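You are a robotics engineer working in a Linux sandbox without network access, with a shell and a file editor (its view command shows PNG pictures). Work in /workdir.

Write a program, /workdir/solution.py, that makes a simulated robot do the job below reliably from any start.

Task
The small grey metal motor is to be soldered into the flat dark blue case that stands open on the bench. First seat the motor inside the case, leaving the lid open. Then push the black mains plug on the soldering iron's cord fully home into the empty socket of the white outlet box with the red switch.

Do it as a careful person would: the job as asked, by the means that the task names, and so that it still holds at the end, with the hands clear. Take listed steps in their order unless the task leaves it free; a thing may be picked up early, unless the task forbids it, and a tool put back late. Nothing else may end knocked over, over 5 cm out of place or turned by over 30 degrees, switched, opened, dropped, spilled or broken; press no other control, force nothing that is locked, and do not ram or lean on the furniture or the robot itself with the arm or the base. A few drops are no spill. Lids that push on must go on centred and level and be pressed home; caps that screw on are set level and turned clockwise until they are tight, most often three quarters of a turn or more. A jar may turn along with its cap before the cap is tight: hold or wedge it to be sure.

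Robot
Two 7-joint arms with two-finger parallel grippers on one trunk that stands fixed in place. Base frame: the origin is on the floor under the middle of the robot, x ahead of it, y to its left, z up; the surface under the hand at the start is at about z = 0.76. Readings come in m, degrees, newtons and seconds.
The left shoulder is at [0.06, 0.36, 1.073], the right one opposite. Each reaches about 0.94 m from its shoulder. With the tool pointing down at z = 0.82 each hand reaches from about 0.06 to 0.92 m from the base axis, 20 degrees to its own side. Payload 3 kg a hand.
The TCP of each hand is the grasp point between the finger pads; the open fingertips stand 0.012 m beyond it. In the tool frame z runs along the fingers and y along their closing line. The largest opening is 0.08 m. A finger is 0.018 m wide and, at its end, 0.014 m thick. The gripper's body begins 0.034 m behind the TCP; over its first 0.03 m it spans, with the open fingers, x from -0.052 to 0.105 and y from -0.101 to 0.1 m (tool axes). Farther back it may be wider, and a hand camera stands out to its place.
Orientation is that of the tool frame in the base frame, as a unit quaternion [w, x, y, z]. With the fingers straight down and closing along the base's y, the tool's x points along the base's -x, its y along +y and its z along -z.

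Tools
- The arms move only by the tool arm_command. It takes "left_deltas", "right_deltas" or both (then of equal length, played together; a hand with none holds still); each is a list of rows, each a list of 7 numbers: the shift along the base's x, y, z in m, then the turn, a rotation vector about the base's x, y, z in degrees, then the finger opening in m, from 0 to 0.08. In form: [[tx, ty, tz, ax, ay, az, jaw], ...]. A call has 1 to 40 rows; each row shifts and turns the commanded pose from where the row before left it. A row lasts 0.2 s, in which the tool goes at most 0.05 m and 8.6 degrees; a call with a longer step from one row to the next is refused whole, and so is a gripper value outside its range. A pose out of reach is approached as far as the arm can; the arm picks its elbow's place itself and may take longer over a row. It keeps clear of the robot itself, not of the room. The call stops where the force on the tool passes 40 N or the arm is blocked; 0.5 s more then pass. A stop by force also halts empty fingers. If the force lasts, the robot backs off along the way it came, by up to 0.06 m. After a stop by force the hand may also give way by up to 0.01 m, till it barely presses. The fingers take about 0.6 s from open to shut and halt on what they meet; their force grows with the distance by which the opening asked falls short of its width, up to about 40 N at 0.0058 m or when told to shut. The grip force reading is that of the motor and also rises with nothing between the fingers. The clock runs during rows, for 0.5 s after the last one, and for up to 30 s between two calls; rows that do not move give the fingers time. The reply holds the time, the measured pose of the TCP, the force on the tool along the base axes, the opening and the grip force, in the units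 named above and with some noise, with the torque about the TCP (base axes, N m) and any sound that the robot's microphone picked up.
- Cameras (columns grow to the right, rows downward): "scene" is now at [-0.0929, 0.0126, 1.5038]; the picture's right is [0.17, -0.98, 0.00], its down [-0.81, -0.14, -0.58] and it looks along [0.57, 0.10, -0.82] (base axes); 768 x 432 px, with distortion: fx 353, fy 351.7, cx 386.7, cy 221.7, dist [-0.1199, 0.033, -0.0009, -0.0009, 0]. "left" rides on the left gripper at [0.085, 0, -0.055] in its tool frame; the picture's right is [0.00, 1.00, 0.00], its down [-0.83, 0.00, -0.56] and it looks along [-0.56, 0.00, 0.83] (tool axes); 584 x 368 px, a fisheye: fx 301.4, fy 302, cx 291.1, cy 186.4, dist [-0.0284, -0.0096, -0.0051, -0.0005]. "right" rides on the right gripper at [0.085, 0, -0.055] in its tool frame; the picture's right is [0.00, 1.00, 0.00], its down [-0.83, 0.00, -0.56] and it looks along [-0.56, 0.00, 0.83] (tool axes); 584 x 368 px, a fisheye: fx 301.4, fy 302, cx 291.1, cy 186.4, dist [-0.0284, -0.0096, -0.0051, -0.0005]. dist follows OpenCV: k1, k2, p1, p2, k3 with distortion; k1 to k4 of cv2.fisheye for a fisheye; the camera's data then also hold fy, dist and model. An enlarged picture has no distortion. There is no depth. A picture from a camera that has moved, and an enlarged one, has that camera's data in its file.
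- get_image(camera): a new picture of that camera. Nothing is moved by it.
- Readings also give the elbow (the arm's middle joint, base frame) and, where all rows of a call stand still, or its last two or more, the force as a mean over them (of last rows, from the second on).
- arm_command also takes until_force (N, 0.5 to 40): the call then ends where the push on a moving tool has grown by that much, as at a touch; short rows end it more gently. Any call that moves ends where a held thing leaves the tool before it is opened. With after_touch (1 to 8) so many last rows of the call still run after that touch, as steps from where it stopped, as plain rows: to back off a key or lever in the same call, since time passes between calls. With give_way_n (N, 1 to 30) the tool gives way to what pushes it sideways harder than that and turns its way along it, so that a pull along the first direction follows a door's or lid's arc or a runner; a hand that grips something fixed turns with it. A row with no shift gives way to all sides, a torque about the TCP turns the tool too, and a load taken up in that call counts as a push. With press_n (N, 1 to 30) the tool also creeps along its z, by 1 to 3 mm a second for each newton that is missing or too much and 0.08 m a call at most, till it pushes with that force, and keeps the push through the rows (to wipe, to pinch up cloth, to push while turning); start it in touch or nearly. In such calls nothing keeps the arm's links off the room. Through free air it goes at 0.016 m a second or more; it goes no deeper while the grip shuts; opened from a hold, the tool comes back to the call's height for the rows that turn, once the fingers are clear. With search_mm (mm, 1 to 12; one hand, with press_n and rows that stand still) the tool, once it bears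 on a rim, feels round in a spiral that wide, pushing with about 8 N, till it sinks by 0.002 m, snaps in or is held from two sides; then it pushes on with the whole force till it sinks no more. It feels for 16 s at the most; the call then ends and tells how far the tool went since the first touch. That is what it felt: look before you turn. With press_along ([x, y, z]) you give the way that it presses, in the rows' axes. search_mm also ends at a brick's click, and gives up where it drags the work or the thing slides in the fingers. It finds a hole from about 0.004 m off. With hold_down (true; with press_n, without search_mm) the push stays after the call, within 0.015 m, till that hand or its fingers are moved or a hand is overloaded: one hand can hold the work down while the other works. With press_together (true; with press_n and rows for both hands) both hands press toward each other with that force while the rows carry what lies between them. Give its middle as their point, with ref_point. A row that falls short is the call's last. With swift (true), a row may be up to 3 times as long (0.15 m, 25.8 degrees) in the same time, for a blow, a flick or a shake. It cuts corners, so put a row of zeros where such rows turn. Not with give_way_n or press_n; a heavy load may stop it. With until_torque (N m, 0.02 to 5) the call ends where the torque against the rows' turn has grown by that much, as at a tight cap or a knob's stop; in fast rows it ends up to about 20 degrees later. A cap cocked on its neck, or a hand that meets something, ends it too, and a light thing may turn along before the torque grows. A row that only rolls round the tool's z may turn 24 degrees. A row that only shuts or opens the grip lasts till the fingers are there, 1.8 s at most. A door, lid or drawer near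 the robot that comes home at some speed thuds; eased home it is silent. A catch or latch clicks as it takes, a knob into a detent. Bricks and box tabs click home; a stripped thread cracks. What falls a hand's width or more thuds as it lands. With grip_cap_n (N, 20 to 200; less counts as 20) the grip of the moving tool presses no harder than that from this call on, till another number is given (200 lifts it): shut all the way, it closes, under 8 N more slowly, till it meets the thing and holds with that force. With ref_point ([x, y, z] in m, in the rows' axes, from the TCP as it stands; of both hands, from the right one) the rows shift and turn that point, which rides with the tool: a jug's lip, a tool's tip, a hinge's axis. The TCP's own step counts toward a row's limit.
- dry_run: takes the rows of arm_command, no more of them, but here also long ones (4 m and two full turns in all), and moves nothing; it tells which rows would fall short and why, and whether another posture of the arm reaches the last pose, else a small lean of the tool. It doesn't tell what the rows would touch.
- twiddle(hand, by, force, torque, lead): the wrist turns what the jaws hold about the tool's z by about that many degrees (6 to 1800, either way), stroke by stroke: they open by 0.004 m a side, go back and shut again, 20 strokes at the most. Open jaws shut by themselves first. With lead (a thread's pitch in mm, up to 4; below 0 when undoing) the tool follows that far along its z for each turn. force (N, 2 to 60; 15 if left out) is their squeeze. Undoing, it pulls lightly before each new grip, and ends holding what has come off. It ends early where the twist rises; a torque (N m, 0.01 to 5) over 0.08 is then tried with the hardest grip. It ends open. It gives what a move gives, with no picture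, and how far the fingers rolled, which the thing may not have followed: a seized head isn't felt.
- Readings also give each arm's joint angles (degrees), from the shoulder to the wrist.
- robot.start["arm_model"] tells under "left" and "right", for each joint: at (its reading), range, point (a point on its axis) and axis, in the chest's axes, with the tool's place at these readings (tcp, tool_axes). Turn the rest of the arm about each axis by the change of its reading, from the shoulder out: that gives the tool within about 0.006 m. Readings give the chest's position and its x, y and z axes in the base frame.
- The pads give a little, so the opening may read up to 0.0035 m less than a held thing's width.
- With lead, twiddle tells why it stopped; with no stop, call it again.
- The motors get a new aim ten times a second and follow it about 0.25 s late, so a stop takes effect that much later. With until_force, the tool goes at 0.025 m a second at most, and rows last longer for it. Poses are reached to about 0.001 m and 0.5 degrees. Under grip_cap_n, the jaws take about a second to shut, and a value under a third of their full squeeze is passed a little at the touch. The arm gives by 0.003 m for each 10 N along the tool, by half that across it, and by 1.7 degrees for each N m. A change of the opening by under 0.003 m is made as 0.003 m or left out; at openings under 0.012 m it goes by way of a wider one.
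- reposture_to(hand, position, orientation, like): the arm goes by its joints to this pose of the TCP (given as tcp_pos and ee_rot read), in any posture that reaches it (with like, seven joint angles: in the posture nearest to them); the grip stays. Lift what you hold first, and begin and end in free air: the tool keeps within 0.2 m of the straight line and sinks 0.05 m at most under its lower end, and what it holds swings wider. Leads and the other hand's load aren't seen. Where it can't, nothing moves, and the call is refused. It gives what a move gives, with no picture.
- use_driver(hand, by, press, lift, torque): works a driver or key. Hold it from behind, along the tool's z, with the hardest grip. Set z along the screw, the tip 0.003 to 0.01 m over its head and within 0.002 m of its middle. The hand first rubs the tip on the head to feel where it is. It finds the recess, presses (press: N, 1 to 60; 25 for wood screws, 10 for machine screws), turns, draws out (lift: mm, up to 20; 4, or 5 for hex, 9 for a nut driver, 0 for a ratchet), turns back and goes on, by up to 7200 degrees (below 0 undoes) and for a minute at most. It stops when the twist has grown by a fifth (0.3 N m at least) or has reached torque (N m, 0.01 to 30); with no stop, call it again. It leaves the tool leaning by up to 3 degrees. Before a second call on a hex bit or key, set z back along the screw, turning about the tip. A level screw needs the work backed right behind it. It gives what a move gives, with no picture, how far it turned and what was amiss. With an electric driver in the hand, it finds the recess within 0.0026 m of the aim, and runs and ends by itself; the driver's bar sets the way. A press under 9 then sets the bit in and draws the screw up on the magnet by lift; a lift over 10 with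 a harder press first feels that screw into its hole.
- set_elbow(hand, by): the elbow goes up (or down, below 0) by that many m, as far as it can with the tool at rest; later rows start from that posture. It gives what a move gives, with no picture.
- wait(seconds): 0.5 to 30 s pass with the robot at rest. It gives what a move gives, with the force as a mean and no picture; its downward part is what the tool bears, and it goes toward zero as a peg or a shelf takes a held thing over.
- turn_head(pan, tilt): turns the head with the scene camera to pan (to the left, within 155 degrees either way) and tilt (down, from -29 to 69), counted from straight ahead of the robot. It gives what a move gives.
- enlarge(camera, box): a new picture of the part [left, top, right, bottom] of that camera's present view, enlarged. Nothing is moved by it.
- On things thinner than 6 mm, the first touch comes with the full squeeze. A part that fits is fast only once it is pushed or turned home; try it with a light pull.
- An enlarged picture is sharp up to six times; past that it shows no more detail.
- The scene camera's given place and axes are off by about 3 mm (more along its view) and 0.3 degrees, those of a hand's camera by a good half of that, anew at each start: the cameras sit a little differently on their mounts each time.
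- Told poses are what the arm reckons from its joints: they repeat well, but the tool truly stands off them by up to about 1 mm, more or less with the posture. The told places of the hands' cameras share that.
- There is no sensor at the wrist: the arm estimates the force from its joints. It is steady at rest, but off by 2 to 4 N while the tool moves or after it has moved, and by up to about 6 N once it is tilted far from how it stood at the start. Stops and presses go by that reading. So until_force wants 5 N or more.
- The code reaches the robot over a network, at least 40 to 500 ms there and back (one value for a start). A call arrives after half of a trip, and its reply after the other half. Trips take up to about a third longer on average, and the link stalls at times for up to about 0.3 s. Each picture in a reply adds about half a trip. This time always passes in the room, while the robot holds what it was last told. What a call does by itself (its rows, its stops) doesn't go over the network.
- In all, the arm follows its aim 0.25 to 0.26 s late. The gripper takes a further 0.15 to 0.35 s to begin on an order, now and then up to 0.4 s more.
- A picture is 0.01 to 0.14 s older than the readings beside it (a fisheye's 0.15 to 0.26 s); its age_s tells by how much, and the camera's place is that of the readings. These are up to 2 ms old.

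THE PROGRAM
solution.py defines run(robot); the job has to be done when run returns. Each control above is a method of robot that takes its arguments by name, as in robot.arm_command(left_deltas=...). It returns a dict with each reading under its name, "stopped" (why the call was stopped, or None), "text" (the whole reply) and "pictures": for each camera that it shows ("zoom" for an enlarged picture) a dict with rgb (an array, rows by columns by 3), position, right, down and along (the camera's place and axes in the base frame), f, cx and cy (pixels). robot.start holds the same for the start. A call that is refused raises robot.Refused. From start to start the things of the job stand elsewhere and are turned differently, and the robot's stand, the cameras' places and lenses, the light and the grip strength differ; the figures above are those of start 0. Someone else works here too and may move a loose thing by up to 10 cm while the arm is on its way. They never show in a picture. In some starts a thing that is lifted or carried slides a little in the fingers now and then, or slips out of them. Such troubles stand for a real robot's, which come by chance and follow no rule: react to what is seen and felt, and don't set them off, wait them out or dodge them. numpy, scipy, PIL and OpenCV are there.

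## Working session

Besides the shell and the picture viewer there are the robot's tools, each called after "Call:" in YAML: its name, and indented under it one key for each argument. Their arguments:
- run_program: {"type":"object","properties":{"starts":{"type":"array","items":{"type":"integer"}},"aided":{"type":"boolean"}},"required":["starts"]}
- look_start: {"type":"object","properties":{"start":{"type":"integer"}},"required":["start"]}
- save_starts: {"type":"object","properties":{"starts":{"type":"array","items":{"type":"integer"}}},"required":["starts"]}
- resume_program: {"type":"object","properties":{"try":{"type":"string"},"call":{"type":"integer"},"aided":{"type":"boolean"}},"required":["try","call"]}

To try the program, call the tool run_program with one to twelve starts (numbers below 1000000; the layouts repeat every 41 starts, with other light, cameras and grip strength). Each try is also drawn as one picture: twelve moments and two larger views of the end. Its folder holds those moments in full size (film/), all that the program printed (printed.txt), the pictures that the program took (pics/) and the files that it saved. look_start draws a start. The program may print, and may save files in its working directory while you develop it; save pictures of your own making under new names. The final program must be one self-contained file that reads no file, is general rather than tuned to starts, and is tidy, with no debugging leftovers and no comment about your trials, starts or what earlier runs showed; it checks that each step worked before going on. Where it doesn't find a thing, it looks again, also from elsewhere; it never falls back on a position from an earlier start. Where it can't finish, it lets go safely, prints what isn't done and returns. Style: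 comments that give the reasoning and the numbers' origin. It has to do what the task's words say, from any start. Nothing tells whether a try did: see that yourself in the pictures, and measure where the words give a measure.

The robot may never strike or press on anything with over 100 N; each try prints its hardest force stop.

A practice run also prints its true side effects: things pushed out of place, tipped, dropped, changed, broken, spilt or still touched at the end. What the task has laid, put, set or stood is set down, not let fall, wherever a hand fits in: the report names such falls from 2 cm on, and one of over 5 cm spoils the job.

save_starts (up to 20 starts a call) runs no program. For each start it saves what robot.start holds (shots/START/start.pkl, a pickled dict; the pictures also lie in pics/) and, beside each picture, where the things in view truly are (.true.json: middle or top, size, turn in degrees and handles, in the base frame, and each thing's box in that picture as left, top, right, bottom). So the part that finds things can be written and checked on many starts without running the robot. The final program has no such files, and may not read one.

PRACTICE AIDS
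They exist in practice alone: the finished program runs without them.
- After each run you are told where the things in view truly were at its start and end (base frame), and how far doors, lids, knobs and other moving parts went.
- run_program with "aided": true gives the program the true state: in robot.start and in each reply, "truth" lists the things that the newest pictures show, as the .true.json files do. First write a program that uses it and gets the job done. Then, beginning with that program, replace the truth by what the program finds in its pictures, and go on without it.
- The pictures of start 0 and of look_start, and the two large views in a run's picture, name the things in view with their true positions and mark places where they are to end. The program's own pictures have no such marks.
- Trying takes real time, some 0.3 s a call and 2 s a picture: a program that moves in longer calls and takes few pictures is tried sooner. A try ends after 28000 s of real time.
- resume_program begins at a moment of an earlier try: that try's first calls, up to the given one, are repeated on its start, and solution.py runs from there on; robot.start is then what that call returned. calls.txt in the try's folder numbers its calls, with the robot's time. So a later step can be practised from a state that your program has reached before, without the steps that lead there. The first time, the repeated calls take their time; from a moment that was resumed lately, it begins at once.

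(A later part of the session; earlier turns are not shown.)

```bash
cd /workdir && cat src/d_scene.py
```

```text
# --------------------------------------------------------------- the scene

# How the plug sits in the hand: its pins' tips in the tool frame, from the
# pads, and the hand's pitch at which the pins point straight down.
Held = namedtuple("Held", "tips pitch")

# How far off a first guess may be, and how much of a thing's outline must
# show. True fits match by 0.65 to 0.95, others by under 0.5; only the motor
# in the case is fainter, as it mirrors the blue.
SPREAD = {"case": np.array([0.03, 0.03, 20, 10]),
          "motor": np.array([0.01, 0.01, 0.01, 40, 0.01, 6]),
          "plug": np.array([0.01, 0.01, 0.01, 30, 12, 12])}
GOOD_MATCH, FAINT_MATCH = 0.5, 0.3
# The ways to lie, as (roll, tilt): on the pins, leaning, on each face.
POSTURES = {"motor": [(0, 0), (0, 90)],
            "plug": [(0, 0), (0, -50), (0, 30), (0, -90), (90, 0), (-90, 0), (180, 0)]}


def grid(low, high, step, z):
    xs, ys = (np.arange(a, b, step) for a, b in zip(low, high))
    return np.stack(np.meshgrid(xs, ys, [z], indexing="ij"), -1)[:, :, 0]


def peaks(score, spots, count):
    tops = (score == ndimage.maximum_filter(score, 9)) & (score > 0)
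    return spots[tops][np.argsort(-score[tops])[:count]]


def mat_tint(picture):
    """The mat's redness and blueness: it is the bright part of the bench."""
    spots = grid((0.3, -0.3), (0.9, 0.3), 0.005, BENCH)
    colours = np.array([sample_image(picture, image, spots) for image in log_colours(picture["rgb"])])
    return np.median(colours[1:, colours[0] > np.nanpercentile(colours[0], 65)], axis=1)


def find_holes(shot, near, reach):
    """The socket (x, y, z, yaw) and the spacing that its two holes seem to have,
    or None. On a map of the plate they are round dark spots 5.4 mm wide."""
    cell = 0.00025
    spots = grid(near[:2] - reach, near[:2] + reach, cell, PLATE_TOP)
    light = np.nan_to_num(shot.at(shot.light, spots), nan=9)
    dark = ndimage.grey_closing(light, round(0.009 / cell) | 1) - light > 0.5
    _, _, boxes, middles = cv2.connectedComponentsWithStats(dark.astype(np.uint8))
    sides, filled = boxes[:, 2:4] * cell, boxes[:, 4] / boxes[:, 2:4].prod(1)
    holes = spots[0, 0, :2] + cell * middles[((sides > 0.0035) & (sides < 0.009)).all(1) & (filled > 0.6), ::-1]
    for a, b in itertools.permutations(holes, 2):
        if b[1] > a[1] and abs(np.linalg.norm(b - a) - PIN_SPACING) < 0.002:
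            return np.r_[(a + b) / 2, PLATE_TOP, bearing(b - a) - 90], np.linalg.norm(b - a)
    return None


class Scene:
    """What the cameras tell of the bench."""

    def __init__(self, rig):
        self.rig, self.tints, self.close_shots = rig, {}, {}
        self.expected = {}      # where the motor and the plug were last seen or put
        self.socket = self.case = self.motor = self.plug = None
        self.cord = self.clutter = np.zeros((0, 3))

    # ---- taking pictures

    def shot(self, camera, picture, target):
        """The task puts the head's camera 3 mm and 0.3 degrees off, a hand's half that."""
        if camera not in self.tints:
            self.tints[camera] = mat_tint(picture)
        poses = {hand: self.rig.pose(hand) for hand in SIDE}
        hands = [(tool_point(pose), tool_axes(pose), hand_boxes(self.rig.gap(hand))) for hand, pose in poses.items()]
        return Shot(camera, picture, self.tints[camera], target, hands, 0.005 if camera == "scene" else 0.002)

    def look(self, camera, target):
        return self.shot(camera, self.rig.picture(camera), target)

    def enlarge(self, shot, target, radius):
        """What lies round the target, enlarged; the shot itself if it isn't in it."""
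        size, middle = np.array(shot.light.shape[::-1]) - 1, project(shot.picture, target)
        if not ((middle > 0) & (middle < size)).all():
            return shot
        half = np.minimum(max(40, shot.picture["f"] * radius / np.linalg.norm(target - shot.eye)), size / 2)
        middle = np.clip(middle, half, size - half)
        box = np.r_[middle - half, middle + half].astype(int).tolist()
        return self.shot(shot.camera, self.rig.call("enlarge", camera=shot.camera, box=box)["pictures"]["zoom"], target)

    # ---- what is known to stand on the bench

    def at_outlet(self, place):
        """A point given from the middle of the socket's face, x away from the robot."""
        return self.socket[:3] + np.array(place) @ turn("z", self.socket[3]).T

    def in_case(self, points):
        local = (points[..., :2] - self.case[:2]) @ turn("z", self.case[2])[:2, :2]
        return (np.abs(local) < CASE[:2] / 2).all(-1)

    def floor(self, points):
        """The height of what lies under the points; at the socket, of the holes' ends."""
        off = np.abs(points[..., :2] - self.socket[:2]).max(-1)
        return np.where(off < PLATE_HALF, PLATE_TOP - PIN_LENGTH * (off < 0.006), BENCH + CASE_FLOOR * self.in_case(points))

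    def blocks(self, thing):
        """What may hide a thing; the things are found in this order."""
        blocks = [block(self.at_outlet(OUTLET_MIDDLE), turn("z", self.socket[3]), OUTLET),
                  block(self.at_outlet(UP * -0.008), turn("z", self.socket[3]), np.array([0.08, 0.08, 0.01]))]
        if thing == "case":
            return blocks
        case, axes = self.case, turn("z", self.case[2])
        blocks.append(block(on_lid(case, np.zeros(3)), axes @ turn("y", -case[3]), LID))
        for outward in np.r_[np.eye(3)[:2], -np.eye(3)[:2]]:
            blocks.append(block(on_case(case, (outward + UP) * CASE / 2), axes, CASE * (outward == 0)))
        for name, size in (("plug", PLUG), ("motor", MOTOR)):
            if thing == name:
                break
            if (pose := getattr(self, name)) is not None:
                blocks.append(block(pose[:3], thing_axes(pose), size))
        return blocks

    def obstacles(self, *extras, lid=True):
        """Points on the case, on the outlet, and on the extras that are named."""
        points = [wall_skin(self.case), self.at_outlet(box_skin(OUTLET, 0.01) + OUTLET_MIDDLE)]
        points += [lid_skin(self.case)] * lid
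        for name in extras:
            thing = getattr(self, name)
            if name in ("cord", "clutter"):
                points.append(thing)
            elif thing is not None:
                points.append(thing[:3] + box_skin(PLUG if name == "plug" else MOTOR) @ thing_axes(thing).T)
        return np.concatenate(points)

    # ---- finding things

    def find_socket(self):
        """The red switch is red with white round it; the holes lie next to it."""
        spots = grid((0.5, -0.6), (1.15, 0.6), 0.003, PLATE_TOP)
        for pan in (0, -20, 20):
            self.rig.call("turn_head", pan=pan, tilt=46)
            whole = self.look("scene", np.array([0.85, 0, PLATE_TOP]))
            white = (np.abs(whole.cool - 0.27) < 0.15) & (whole.light > np.median(whole.light))
            red, white = (np.nan_to_num(whole.at(image * 1.0, spots)) for image in (whole.red > 0.5, white))
            for switch in peaks(ndimage.gaussian_filter(red, 1.5) * ndimage.gaussian_filter(white, 6), spots, 4):
                found = find_holes(self.enlarge(whole, switch, 0.08), switch, SWITCH_OFFSET + 0.03)
                if found and abs(np.linalg.norm(found[0][:3] - switch) - SWITCH_OFFSET) < 0.015:
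                    self.socket = found[0]
                    return
        raise Setback("the outlet isn't to be seen")

    def likely_places(self, thing, shots):
        """Where the shots agree on a blot of the thing's colour and size."""
        radius, height = {"case": (0.045, 0.012), "plug": (0.018, 0.026), "motor": (0.011, 0.012)}[thing]
        spots = grid((0.25, -0.45), (self.socket[0] + 0.08, 0.45), 0.003, BENCH)
        spots[..., 2] = height + (BENCH if thing == "case" else self.floor(spots))
        total, views = np.zeros((2, *spots.shape[:2]))
        for shot in shots:
            values = shot.at((shot.cool > 0.5) * 1.0 if thing == "case" else shot.looks[thing], spots)
            seen = np.isfinite(values) & ~shot.hidden(spots, self.blocks(thing))
            total, views = total + np.where(seen, values, 0), views + seen
        inner, outer = (ndimage.gaussian_filter(total / (views + 0.5), share * radius / 0.003) for share in (0.55, 1.3))
        return peaks(inner - outer, spots, 2 if thing == "case" else 8)

    def starts(self, thing, place):
        """Poses to try at a place: each posture at rest there, turned all round."""
        if thing == "case":
            return [np.r_[place[:2], yaw, lid] for lid in (LID_OPEN, 50) for yaw in range(0, 360, 20)]
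        poses = np.array([np.r_[place[:2], 0, yaw, posture] for posture in POSTURES[thing] for yaw in range(0, 360, 45)])
        poses[:, 2] = self.floor(place) - np.concatenate(convex_parts(thing, poses), 1)[..., 2].min(1)
        return poses

    def refit(self, thing, pose, shots, windows):
        floor = None if thing == "case" else self.floor(pose)
        return fit(thing, pose, SPREAD[thing], shots, self.blocks(thing), windows, floor)

    def best_fit(self, thing, starts, shots, windows):
        rough = sorted((self.refit(thing, start, shots, windows) for start in starts), key=Fit.worth)
        return max((self.refit(thing, found.pose, shots, FINE) for found in rough[-5:]), key=Fit.worth)

    def merit(self, thing, found):
        """Above 0 if enough of the outline is in view, and enough of that matches."""
        faint = thing == "motor" and self.in_case(found.pose)
        return min(found.match - (FAINT_MATCH if faint else GOOD_MATCH), 10 * (found.seen - 0.06))

    def guesses(self, thing, wide):
        """Places to look at, each with the merit that ends the search there."""
        if thing in self.expected:
            yield self.expected[thing], 0.0
        rough = [max((self.refit(thing, start, wide, COARSE) for start in self.starts(thing, place)[:3]), key=Fit.worth)
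                 for place in self.likely_places(thing, wide)]
        for found in sorted(rough, key=lambda found: -self.merit(thing, found))[:4]:
            yield found.pose[:3], 0.2

    def find(self, thing, whole, wide):
        """The motor's or the plug's pose from enlarged shots of the guesses, or None."""
        best, pose = 0, None
        for guess, enough in self.guesses(thing, wide):
            close = [self.enlarge(shot, guess, 0.06) for shot in whole]
            found = self.best_fit(thing, self.starts(thing, guess), close, COARSE)
            if self.merit(thing, found) > best:
                best, pose, self.close_shots[thing] = self.merit(thing, found), found.pose, close
            if best > enough:
                break
        if pose is not None:
            self.expected[thing] = pose[:3]
        return pose

    def survey(self, plug_wanted):
        """Place everything from the head's and both hands' cameras. Returns the
        name of a thing that is needed and wasn't found, or None."""
        middle = np.array([self.socket[0] - 0.3, self.socket[1], BENCH])
        whole = [self.look(camera, middle) for camera in ("scene", *SIDE)]
        wide = [self.enlarge(whole[0], middle, 0.33), *whole[1:]]
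        if self.case is None:       # the hands place the socket better than the head
            found = [find_holes(self.enlarge(shot, self.socket[:3], 0.05), self.socket, 0.035) for shot in whole[1:]]
            self.socket = np.mean([holes[0] for holes in found if holes] or [self.socket], axis=0)
        starts = [start for place in self.likely_places("case", wide) for start in self.starts("case", place)]
        found = self.best_fit("case", starts, wide, BROAD + COARSE)
        if self.merit("case", found) < 0:
            return "case"
        self.case = found.pose
        self.plug = self.find("plug", whole, wide)
        self.motor = self.find("motor", whole, wide)
        self.map_the_rest(wide)
        return "motor" if self.motor is None else "plug" if plug_wanted and self.plug is None else None

    def carve(self, cells, shots, marks, slack):
        """Which cells two shots see marked and none sees clear, give or take the
        slack. Where a known thing is in the line of sight, a shot has no say."""
        known = self.blocks("rest") + [block(on_case(self.case, np.zeros(3)), turn("z", self.case[2]), CASE)]
        values = np.array([shot.at(ndimage.maximum_filter(marked * 1.0, round(2 * slack * shot.looseness / shot.pixel) | 1), cells)
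                           for shot, marked in zip(shots, marks)])
        taken = (values > 0.5).sum(0) >= 2
        values = np.where([shot.hidden(2 * cells[taken] - shot.eye, known) for shot in shots], np.nan, values[:, taken])
        taken[taken] = ((values > 0.5).sum(0) >= 2) & ~(values <= 0.5).any(0)
        return taken

    def map_the_rest(self, shots):
        """Clutter is what isn't bench-coloured, stands on the bench and is 15 mm
        wide or more. The cord is what is dark and grey, and lies apart from that."""
        cells = np.stack([grid((0.3, -0.45), (self.socket[0] + 0.2, 0.45), 0.005, BENCH + z)
                          for z in np.arange(0.003, 0.13, 0.007)], 2)
        solid = self.carve(cells, shots, [(s.cool > 0.24) | (np.abs(s.red - 0.1) > 0.27) | (s.shade > 0.9) for s in shots], 0.5)
        solid = np.logical_and.accumulate(ndimage.binary_opening(solid, np.ones((3, 3, 1))), axis=2)
        self.clutter = cells[solid & ~ndimage.binary_erosion(solid) & (np.indices(solid.shape).sum(0) % 2 == 0)]
        dark = self.carve(cells[:, :, :6], shots, [(s.looks["plug"] > 0.22) & (s.shade > 0.35) for s in shots], 1.2)
        self.cord = cells[:, :, :6][dark & ~ndimage.binary_dilation(solid[:, :, :1], np.ones((7, 7, 1)))]

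    # ---- looking again

    def confirm(self, hand, *things):
        """Raise a setback if the hand's camera shows that a thing has been moved."""
        shot = self.look(hand, self.rig.pose(hand)[:3] - UP * 0.03)
        for thing in things:
            known = getattr(self, thing)
            found = self.refit(thing, known, [shot], COARSE)
            shift = np.concatenate(convex_parts(thing, np.array([known, found.pose])), 1)
            shift = np.linalg.norm(shift[1] - shift[0], axis=1).mean()
            if found.seen > (0.15 if thing == "case" else 0.04) and (found.match < 0.3 or shift > 0.008):
                raise Setback(f"the {thing} isn't where it was")

    def look_closely(self, hand, thing):
        """Add a close shot from the hand to those that the thing was placed by."""
        known = getattr(self, thing)
        shot = self.enlarge(self.look(hand, known[:3]), known[:3], 0.05)
        found = self.refit(thing, known, [shot], COARSE)
        if found.seen > 0.04 and (found.match < 0.3 or np.linalg.norm((found.pose - known)[:2]) > 0.008):
            raise Setback(f"the {thing} isn't where it was")
        self.close_shots[thing].append(shot)
        starts = [known, known + [0, 0, 0, 180, 0, 0]] if thing == "motor" else [known]
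        setattr(self, thing, self.best_fit(thing, starts, self.close_shots[thing], COARSE).pose)

    def plug_at_hand(self, hand, starts):
        """The plug's pose as this hand's camera sees it; the other hand's camera,
        from the side, adds the tilt. Also returns this hand's whole shot."""
        middle = starts[0][:3]
        whole = [self.look(camera, middle) for camera in (hand, other(hand))]
        shots = [self.enlarge(shot, middle, 0.05) for shot in whole]
        shots[0].looseness, shots[1].looseness = 0.0001, 0.004
        spread, blocks = np.array([0.008, 0.003, 0.008, 2, 2, 15]), self.blocks("plug")
        found = max((fit("plug", start, spread, shots, blocks, COARSE + FINE) for start in starts), key=Fit.worth)
        if found.match < FAINT_MATCH:
            raise Setback("the plug isn't to be seen at the fingers")
        return found.pose, whole[0]

    def held_plug(self, hand):
        """How the plug sits in the hand. The socket is placed anew by the same
        camera, in depth too, so that the camera's own error drops out."""
        pose = self.rig.pose(hand)
        middle = pose[:3] + tool_axes(pose) @ [0.008, 0, 0.004]
        starts = [np.r_[middle, pose[3] + flip, 0, tilt * sign] for flip, sign in ((0, 1), (180, -1)) for tilt in range(-15, 76, 15)]
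        plug, whole = self.plug_at_hand(hand, starts)
        if holes := find_holes(self.enlarge(whole, self.socket[:3], 0.03), self.socket, 0.02):
            self.socket = np.r_[whole.eye + (holes[0][:3] - whole.eye) * PIN_SPACING / holes[1], holes[0][3]]
        pins = thing_axes(plug) @ TIPS
        tilt = np.degrees(np.arctan2(pins @ level(pose[3]), -pins[2]))
        return Held(tool_axes(pose).T @ (plug[:3] + pins - pose[:3]), pose[4] - tilt)

    def plug_standing(self, depth):
        return np.r_[self.at_outlet(-TIPS - UP * depth), self.socket[3], 0, 0]

    def plug_depth(self, hand):
        """How deep the pins are in the socket."""
        starts = [self.plug_standing(depth) + [0, 0, 0, flip, 0, 0] for depth in (0.009, 0.017) for flip in (0, 180)]
        plug, _ = self.plug_at_hand(hand, starts)
        return self.plug_standing(0)[2] - plug[2]

    # ---- what follows from it

    def motor_in_case(self):
        """Lying on the floor, its middle is 15 mm over the bench; on the rim, 22 or more."""
        return self.in_case(self.motor) and self.motor[2] < BENCH + 0.0205

    def plug_in_socket(self):
        return self.plug is not None and np.abs(self.plug - self.plug_standing(PIN_LENGTH))[:3].max() < 0.007

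    def cord_bearing(self, pose):
        """The pose's bearing from the case, counted on along the cord. That comes
        from the left, and reaches the right either in front of the case or behind."""
        angle, offsets = bearing(pose[:2] - self.case[:2]), self.cord[:, :2] - self.case[:2]
        near = bearing(offsets[np.linalg.norm(offsets, axis=1) < 0.17])
        in_front = (np.abs(near) > 150).sum() > max(8, (np.abs(near) < 30).sum())
        return angle + 360 * (angle < -135 or (angle < 0 and in_front))
```

```bash
cd /workdir && cat src/e_job.py && sed -n 1,280p src/f_steps.py
```

```text
# ---------------------------------------------------------------- planning

# A leg is a route, the boxes that travel along it, and the room it must have.
# A plan's first leg leads over the thing, its second down to it and up again.
# One that only moves the thing aside tells how it ends: (heading, pitch).
Leg = namedtuple("Leg", "route boxes least")
Plan = namedtuple("Plan", "cost hand opening legs grasp aside", defaults=[None])
OutletWay = namedtuple("OutletWay", "waiting arc before route")
CLOSE, CLEAR = 0.002, 0.010     # least room next to a thing, and on the way
HOVER = BENCH + 0.15            # the fingertips then pass 4 cm over the lid
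CARRY = BENCH + 0.13            # lower, as a thing may slip out
MOTOR_PITCHES = (-30, -20, -10, 0, 15, 30, 45)
MOTOR_AHEAD = 0.004             # pads off the motor's middle: more room at the lid
MOTOR_LOAD = np.array([[(-0.022, 0.022), (-0.012, 0.012), (-0.010, 0.020)]])
PLUG_LOAD = np.array([[(-0.035, 0.035), (-0.018, 0.018), (-0.015, 0.040)]])


def windings(pose, hand):
    """The pose with each count of whole turns that the wrist might manage."""
    for turns in range(-2, 3):
        heading = wrap(pose[3]) + 360 * turns
        if -110 < heading * SIDE[hand] < 310:
            yield np.r_[pose[:3], heading, pose[4:]]


def apart(pose, other):
    """How far two poses differ, 5 degrees counting as 0.01 m."""
    return np.linalg.norm((pose - other) * [1, 1, 1, 0.002, 0.002, 0.002])


def tightness(room):
    """The cost of passing close by: nothing from 15 mm on, 1 at a touch."""
    return max(0.0, 1 - room / 0.015)


def way_out(pose, boxes, obstacles, case):
    """The best of a few ways out of a grasp: its room, and two shifts from the
    pose. The first keeps the thing between the fingers until they are past it.
    Leaning away from the lid is preferred near it, as that keeps the cord off it."""
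    lid, (_, across, along) = lid_skin(case), tool_axes(pose).T
    away = pose[:3] - lid[np.linalg.norm(lid - pose[:3], axis=1).argmin()]
    ways = [UP, -along, unit(UP + 0.45 * unit(away * [1, 1, 0]))]
    if np.linalg.norm(away) < 0.08:
        ways.reverse()
    choices = []
    for rank, way in enumerate(ways):
        free = 0.03 * unit(way - (way @ across) * across)
        shifts = [0 * free, free / 2, free, free + 0.02 * way, free + 0.04 * way, free + 0.06 * way]
        room = min(hand_room(shifted(pose, shift), boxes, obstacles) for shift in shifts)
        choices.append((min(room, 0.015) - 0.001 * rank, room, free, shifts[-1]))
    return max(choices, key=lambda choice: choice[0])[1:]


def pad_lift(pitch):
    """How high the pads' middle must be for the lowest corner of the 18 mm
    pads to stay 3 mm over what the thing lies on."""
    angle = np.radians(abs(pitch))
    return 0.009 * (np.cos(angle) + np.sin(angle)) + 0.003


def held_as(tips, pitch):
    """The hold on an upright plug whose tips lie there from the pads."""
    return Held(tool_axes(np.r_[0, 0, 0, 0, pitch, 0.0]).T @ tips, pitch)


def swung(held, pitch):
    """The hold after the plug has swung between the pads to that pitch."""
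    return Held(turn("y", held.pitch - pitch) @ held.tips, pitch)


# ----------------------------------------------------------------- the job

class Job:
    def __init__(self, robot):
        self.rig = Rig(robot)
        self.seen = Scene(self.rig)
        self.failed_grasps = []
        self.carried = None     # the boxes round what a hand holds in the air
        self.motor_laid = self.plug_pushed = False

    # ---- getting about

    def transit(self, hand, goal):
        """A route over everything on the bench. The hand turns with the fingers
        straight down, where it reaches equally far at every heading."""
        model, start = self.rig.models[hand], self.rig.pose(hand)
        if apart(goal, start) < 0.08 and start[2] > HOVER - 0.01:
            return list(np.linspace(start, goal, 5))
        over = [model.drawn_in(upright(raised(end, HOVER + 0.03))) for end in (start, goal)]
        return [start, raised(start, HOVER), *over, goal]

    def go(self, hand, goal):
        """Take the empty hand to a pose in free air; by its joints if a straight
        way is out of the wrist's range."""
        if apart(self.rig.pose(hand), goal) < 0.01:
            return
        self.rig.jaw[hand] = 0.08
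        route = self.transit(hand, goal)
        if self.rig.can_follow(hand, route[1:]):
            self.rig.move(hand, route[1:] + [goal], speed=0.24)
        else:
            self.rig.move(hand, [self.rig.models[hand].drawn_in(raised(route[0], HOVER + 0.1))])
            self.rig.swing(hand, goal)

    def rest(self, hand):
        """Out of the other arm's way and out of the head's view."""
        self.go(hand, np.array([0.36, 0.56 * SIDE[hand], 1.08, 115 * SIDE[hand], -20, 0]))

    def survey(self):
        """Look at the bench from the head and from both sides. What isn't found
        is looked for again from further forward and from further back."""
        if self.seen.socket is None:
            for hand in SIDE:
                self.rest(hand)
            self.seen.find_socket()
        x, y = self.seen.socket[:2]
        for back, aside in ((0.28, 0.21), (0.17, 0.17), (0.44, 0.24)):
            for hand, side in SIDE.items():
                pose = np.array([x - back, y + aside * side, 1.05, 90 * side, 0, 0])
                self.go(hand, self.rig.models[hand].drawn_in(pose))
            missing = self.seen.survey(plug_wanted=self.motor_laid)
            if not missing:
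                return
        raise Setback(f"the {missing} isn't to be seen")

    def withdraw(self, hand):
        """Let go, opening only so far as to be free, and leave the bench."""
        rig = self.rig
        rig.unload(hand)
        if rig.jaw[hand] == 0:
            rig.grip(hand, rig.gap(hand) + 0.013)
        self.carried = None
        pose, model = rig.pose(hand), rig.models[hand]
        if pose[2] < CARRY - 0.005:
            _, free, out = way_out(pose, hand_boxes(rig.jaw[hand]), self.seen.obstacles(), self.seen.case)
            if model.overreach(shifted(pose, out)) > 0:
                free, out = UP * 0.03, UP * 0.09
            free, out = shifted(pose, free), shifted(pose, out)
            rig.move(hand, [free, out, model.drawn_in(raised(out, HOVER))], speed=0.08)

    def set_down(self, hand, heading, pitch):
        """Lower what the hand holds onto a free part of the bench near by: where
        the hand has room, and the thing room to topple and be taken again."""
        rig, pose, model = self.rig, self.rig.pose(hand), self.rig.models[hand]
        boxes, obstacles = np.r_[hand_boxes(0.05), self.carried], self.seen.obstacles("clutter", "cord", *self.seen.expected)

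        def merit(spot):
            room = min(hand_room(raised(spot, BENCH + z), boxes, obstacles) for z in (0.025, 0.06, 0.1))
            around = np.linalg.norm(obstacles[:, :2] - spot[:2], axis=1).min()
            return 10 * min(room, CLEAR) + min(around, 0.09) - 0.25 * np.linalg.norm((spot - pose)[:2])

        spots = [model.drawn_in(np.r_[pose[0] + dx, pose[1] + dy, BENCH + 0.01, heading, pitch, 0])
                 for dx, dy in itertools.product(np.arange(-0.21, 0.22, 0.03), repeat=2)]
        spot = max((spot for spot in spots if 0.33 < spot[0] < self.seen.socket[0] - 0.1), key=merit)
        over = [model.drawn_in(raised(end, CARRY)) for end in (pose, spot)]
        rig.move(hand, [shifted(pose, UP * 0.02), *over, raised(spot, BENCH + 0.06)], speed=0.1)
        rig.move(hand, [spot], speed=0.02, touch=6)
        self.withdraw(hand)

    def let_go(self):
        """Leave nothing in the hands, and the hands in free air."""
        for hand in SIDE:
            if self.rig.jaw[hand] == 0:
                self.rig.nudge(hand, np.zeros(6))       # fingers that lost hold shut meanwhile
                if self.carried is not None and self.rig.gap(hand) > 0.012:
                    self.rig.unload(hand)
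                    self.set_down(hand, *self.rig.pose(hand)[3:5])
        for hand in SIDE:
            self.withdraw(hand)

    # ---- choosing a grasp

    def choose(self, plans, obstacles):
        """The cheapest plan that the model and the robot can both follow."""
        plans, passed = sorted(plans, key=lambda plan: plan.cost)[:600], []
        while plans or passed:
            if passed and (not plans or passed[0].cost <= plans[0].cost + 0.15):
                plan = passed.pop(0)
                if self.rig.can_follow(plan.hand, [pose for leg in plan.legs for pose in leg.route[1:]]):
                    return plan
                continue
            hand = plans[0].hand
            batch = [plan for plan in plans if plan.hand == hand][:20]
            plans = [plan for plan in plans if not any(plan is taken for taken in batch)]
            passed = sorted(passed + self.rehearse(batch, obstacles), key=lambda plan: plan.cost)
        return None

    def rehearse(self, batch, obstacles):
        """Those of one hand's plans that pass on the model, at their full cost."""
        hand = batch[0].hand
        joints = self.rig.joints(hand)
        for i in range(len(batch[0].legs)):
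            legs = [plan.legs[i] for plan in batch]
            joints, rooms = try_routes(self.rig.models[hand], joints, [leg.route for leg in legs],
                                       [leg.boxes for leg in legs], obstacles)
            fits = rooms > legs[0].least
            batch = [plan._replace(cost=plan.cost + 0.3 * tightness(room - legs[0].least))
                     for plan, room, fit in zip(batch, rooms, fits) if fit]
            joints = joints[fits]
            if not batch:
                break
        return batch

    def pick_plans(self, hand, grasp, cost, openings, obstacles):
        """Plans up to the lift for one grasp: over to it, and down and up."""
        for opening in openings:
            boxes = hand_boxes(opening)
            if self.rig.models[hand].overreach(grasp) > 0 or hand_room(grasp, boxes, obstacles) < CLOSE:
                continue
            room, free, out = way_out(grasp, boxes, obstacles, self.seen.case)
            if room < CLOSE:
                continue
            extra = tightness(room) + 15 * (openings[0] - opening)
            extra += sum(0.5 for failed in self.failed_grasps if np.abs(wrap(failed - grasp)[3:5]).max() < 8)
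            for wound in windings(grasp, hand):
                near, back = shifted(wound, free), shifted(wound, out)
                there = self.transit(hand, raised(back, HOVER))
                legs = [Leg(there, hand_boxes(0.08), CLEAR),
                        Leg([there[-1], back, near, wound, near, back], boxes, CLOSE)]
                yield Plan(cost + extra + 0.3 * min(apart(there[0], there[-1]), 0.4), hand, opening, legs, wound)

    def fetch(self, thing, make_plan, width, load):
        """Go over the thing, plan anew from a close look, and take it; it may be
        moved until the last moment. Returns the plan with the rest of the way."""
        rig, looked_with = self.rig, None
        for _ in range(5):
            plan = make_plan()
            if plan is None:
                raise Setback(f"found no way to take the {thing}")
            hand, (hover, back, near) = plan.hand, plan.legs[1].route[:3]
            if hand == looked_with and apart(rig.pose(hand), hover) < 0.05:
                break
            self.rest(other(hand))
            rig.jaw[hand] = 0.08
            rig.move(hand, plan.legs[0].route[1:] + [hover], speed=0.24)
            self.seen.look_closely(hand, thing)
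            looked_with = hand
        else:
            raise Setback(f"no way to take the {thing} holds up to a close look")
        rig.jaw[hand] = plan.opening
        rig.move(hand, [hover, hover, back, back], speed=0.12)
        rig.move(hand, [near, near], speed=0.08)
        self.seen.confirm(hand, thing, "case")
        self.failed_grasps.append(plan.grasp)       # until it is known to hold
        if rig.move(hand, [plan.grasp], speed=0.025, touch=10) and (rig.pose(hand) - plan.grasp)[2] > 0.004:
            raise Setback(f"the fingers met something above the {thing}")
        if not width[0] < rig.grip(hand, 0.0) < width[1]:
            raise Setback(f"the fingers didn't close on the {thing} as they should")
        self.failed_grasps.pop()
        self.carried = load
        del self.seen.expected[thing]
        rig.move(hand, [near, back], speed=0.08)
        return plan

    # ---- the motor

    def motor_places(self, obstacles):
        """Hand poses that lay the motor down near the middle of the case, as
        (cost, pose, the two shifts out). The hand is far wider than the case, so
        its long side must run along the lid, and it leans away from it."""
        places, boxes = [], hand_boxes(0.036)
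        for heading, pitch, x in itertools.product((0, -25, 25, 180, 155, 205), MOTOR_PITCHES, (0.002, 0.008, 0.013)):
            spot = on_case(self.seen.case, np.array([x, 0, CASE_FLOOR + pad_lift(pitch)]) + MOTOR_AHEAD * level(heading))
            pose = np.r_[spot, self.seen.case[2] + heading, pitch, 0]
            if hand_room(pose, boxes, obstacles) > 0.004:
                room, free, out = way_out(pose, boxes, obstacles, self.seen.case)
                if room > 0.004:
                    places.append((1.5 * tightness(room) + 15 * x + 0.1 * (heading % 180 != 0), pose, free, out))
        return places

    def motor_carries(self, plan, places):
        """The plan, carried on to each of the places."""
        model, boxes, start = self.rig.models[plan.hand], hand_boxes(0.036), plan.legs[1].route[-1]
        for cost, place, free, out in places:
            # A motor that is let go askew drops at one end: 4 mm at 15 degrees.
            askew = abs(place[4] - plan.grasp[4])
            if askew > 16 or model.overreach(place) > 0:
                continue
            for wound in windings(shifted(place, UP * 0.012 * np.sin(np.radians(askew))), plan.hand):
                above, lifted = raised(shifted(wound, out), CARRY), raised(start, CARRY)
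                turned = np.r_[lifted[:3], wound[3], 0, 0]
                way = [start, lifted, model.drawn_in(upright(lifted)), model.drawn_in((turned + above) / 2), above]
                legs = [Leg(way, np.r_[boxes, MOTOR_LOAD], CLEAR),
                        Leg([above, shifted(wound, out), shifted(wound, free), wound], boxes, CLOSE)]
                yield plan._replace(cost=plan.cost + cost + 0.02 * askew + 0.001 * abs(wound[3] - start[3]),
                                    legs=plan.legs + legs)

    def motor_plan(self):
        """Across the motor's body if there is room, else by its ends. The plug
        and the cord come to no harm if brushed, so they are given up last. If no
        grasp suits the case, the motor is first moved to a freer place."""
        motor = self.seen.motor
        for soft in (("clutter", "plug", "cord"), ("clutter", "plug"), ("plug",), ()):
            obstacles, picks = self.seen.obstacles(*soft), []
            for hand, aside, pitch in itertools.product(SIDE, (0, 180, 90, 270), MOTOR_PITCHES):
                by_ends = aside % 180 != 0
                spot = motor[:3] + UP * (pad_lift(pitch) - MOTOR_RADIUS)
                spot += level(motor[3]) * MOTOR_SHAFT / 2 if by_ends else level(motor[3] + aside) * MOTOR_AHEAD
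                cost = 0.3 + 0.9 * by_ends + 0.004 * abs(pitch) - 0.5 * SIDE[hand] * motor[1]
                picks += self.pick_plans(hand, np.r_[spot, motor[3] + aside, pitch, 0], cost,
                                         (0.046,) if by_ends else (0.04, 0.03), obstacles)
            places = self.motor_places(obstacles)
            plan = self.choose([plan for pick in picks for plan in self.motor_carries(pick, places)], obstacles)
            if plan:
                return plan
        return self.choose([pick._replace(aside=pick.grasp[3:5]) for pick in picks], obstacles)

    def seat_motor(self):
        rig = self.rig
        # One that fell into the case is laid anew, but counts if it can't be taken.
        self.motor_laid = self.seen.motor_in_case()
        plan = self.fetch("motor", self.motor_plan, (0.017, 0.036), MOTOR_LOAD)
        self.motor_laid = False
        if plan.aside is not None:
            return self.set_down(plan.hand, *plan.aside)
        hand, (_, out, near, place) = plan.hand, plan.legs[3].route
        for route, speed in ((plan.legs[2].route[1:], 0.15), ([out, (out + near) / 2], 0.08), ([near], 0.08)):
            rig.move(hand, route + route[-1:], speed)
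            self.seen.confirm(hand, "case")
        # Aimed 2 mm into the floor, so that the motor is surely down. Resting
        # on the case's rim, it would stop 12 mm short.
        rig.move(hand, [shifted(place, UP * -0.002)], speed=0.02, touch=6)
        if rig.gap(hand) < 0.015 or (rig.pose(hand) - place)[2] > 0.01:
            raise Setback("the motor didn't come down on the case's floor")
        rig.grip(hand, rig.gap(hand) + 0.012)
        self.carried, self.motor_laid = None, True
        self.seen.expected["motor"] = place[:3] - MOTOR_AHEAD * level(place[3])
        rig.move(hand, [near, out, raised(out, HOVER)], speed=0.08)

    # ---- the way of the plug

    def pose_for(self, held, tips, tilt=0.0):
        """The hand pose that brings the pins' tips to a place at the outlet, the
        plug being tilted by so much (pins forward)."""
        pose = np.r_[0, 0, 0, self.seen.socket[3], held.pitch + tilt, 0]
        pose[:3] = self.seen.at_outlet(tips) - tool_axes(pose) @ held.tips
        return pose

    def least_pitch(self, hand, held, slack=0.0):
        """The least pitch at which the hand, swung about the pads, would reach
        the plug in the socket. Past 56 degrees the reach grows no more."""
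        seated = self.pose_for(held, (0, 0, -PIN_LENGTH))
        pitches = [pitch for pitch in range(10, 57)
                   if self.rig.models[hand].overreach(np.r_[seated[:4], pitch, 0]) < slack]
        return min(pitches, default=None)

    def swing_arc(self, held, wanted, y):
        """The poses that swing the plug between the pads by pushing its pins
        against the plate's front edge: an arc about the tips, which stay 9 mm
        under the plate's top. It goes 25 degrees at most before the next look."""
```

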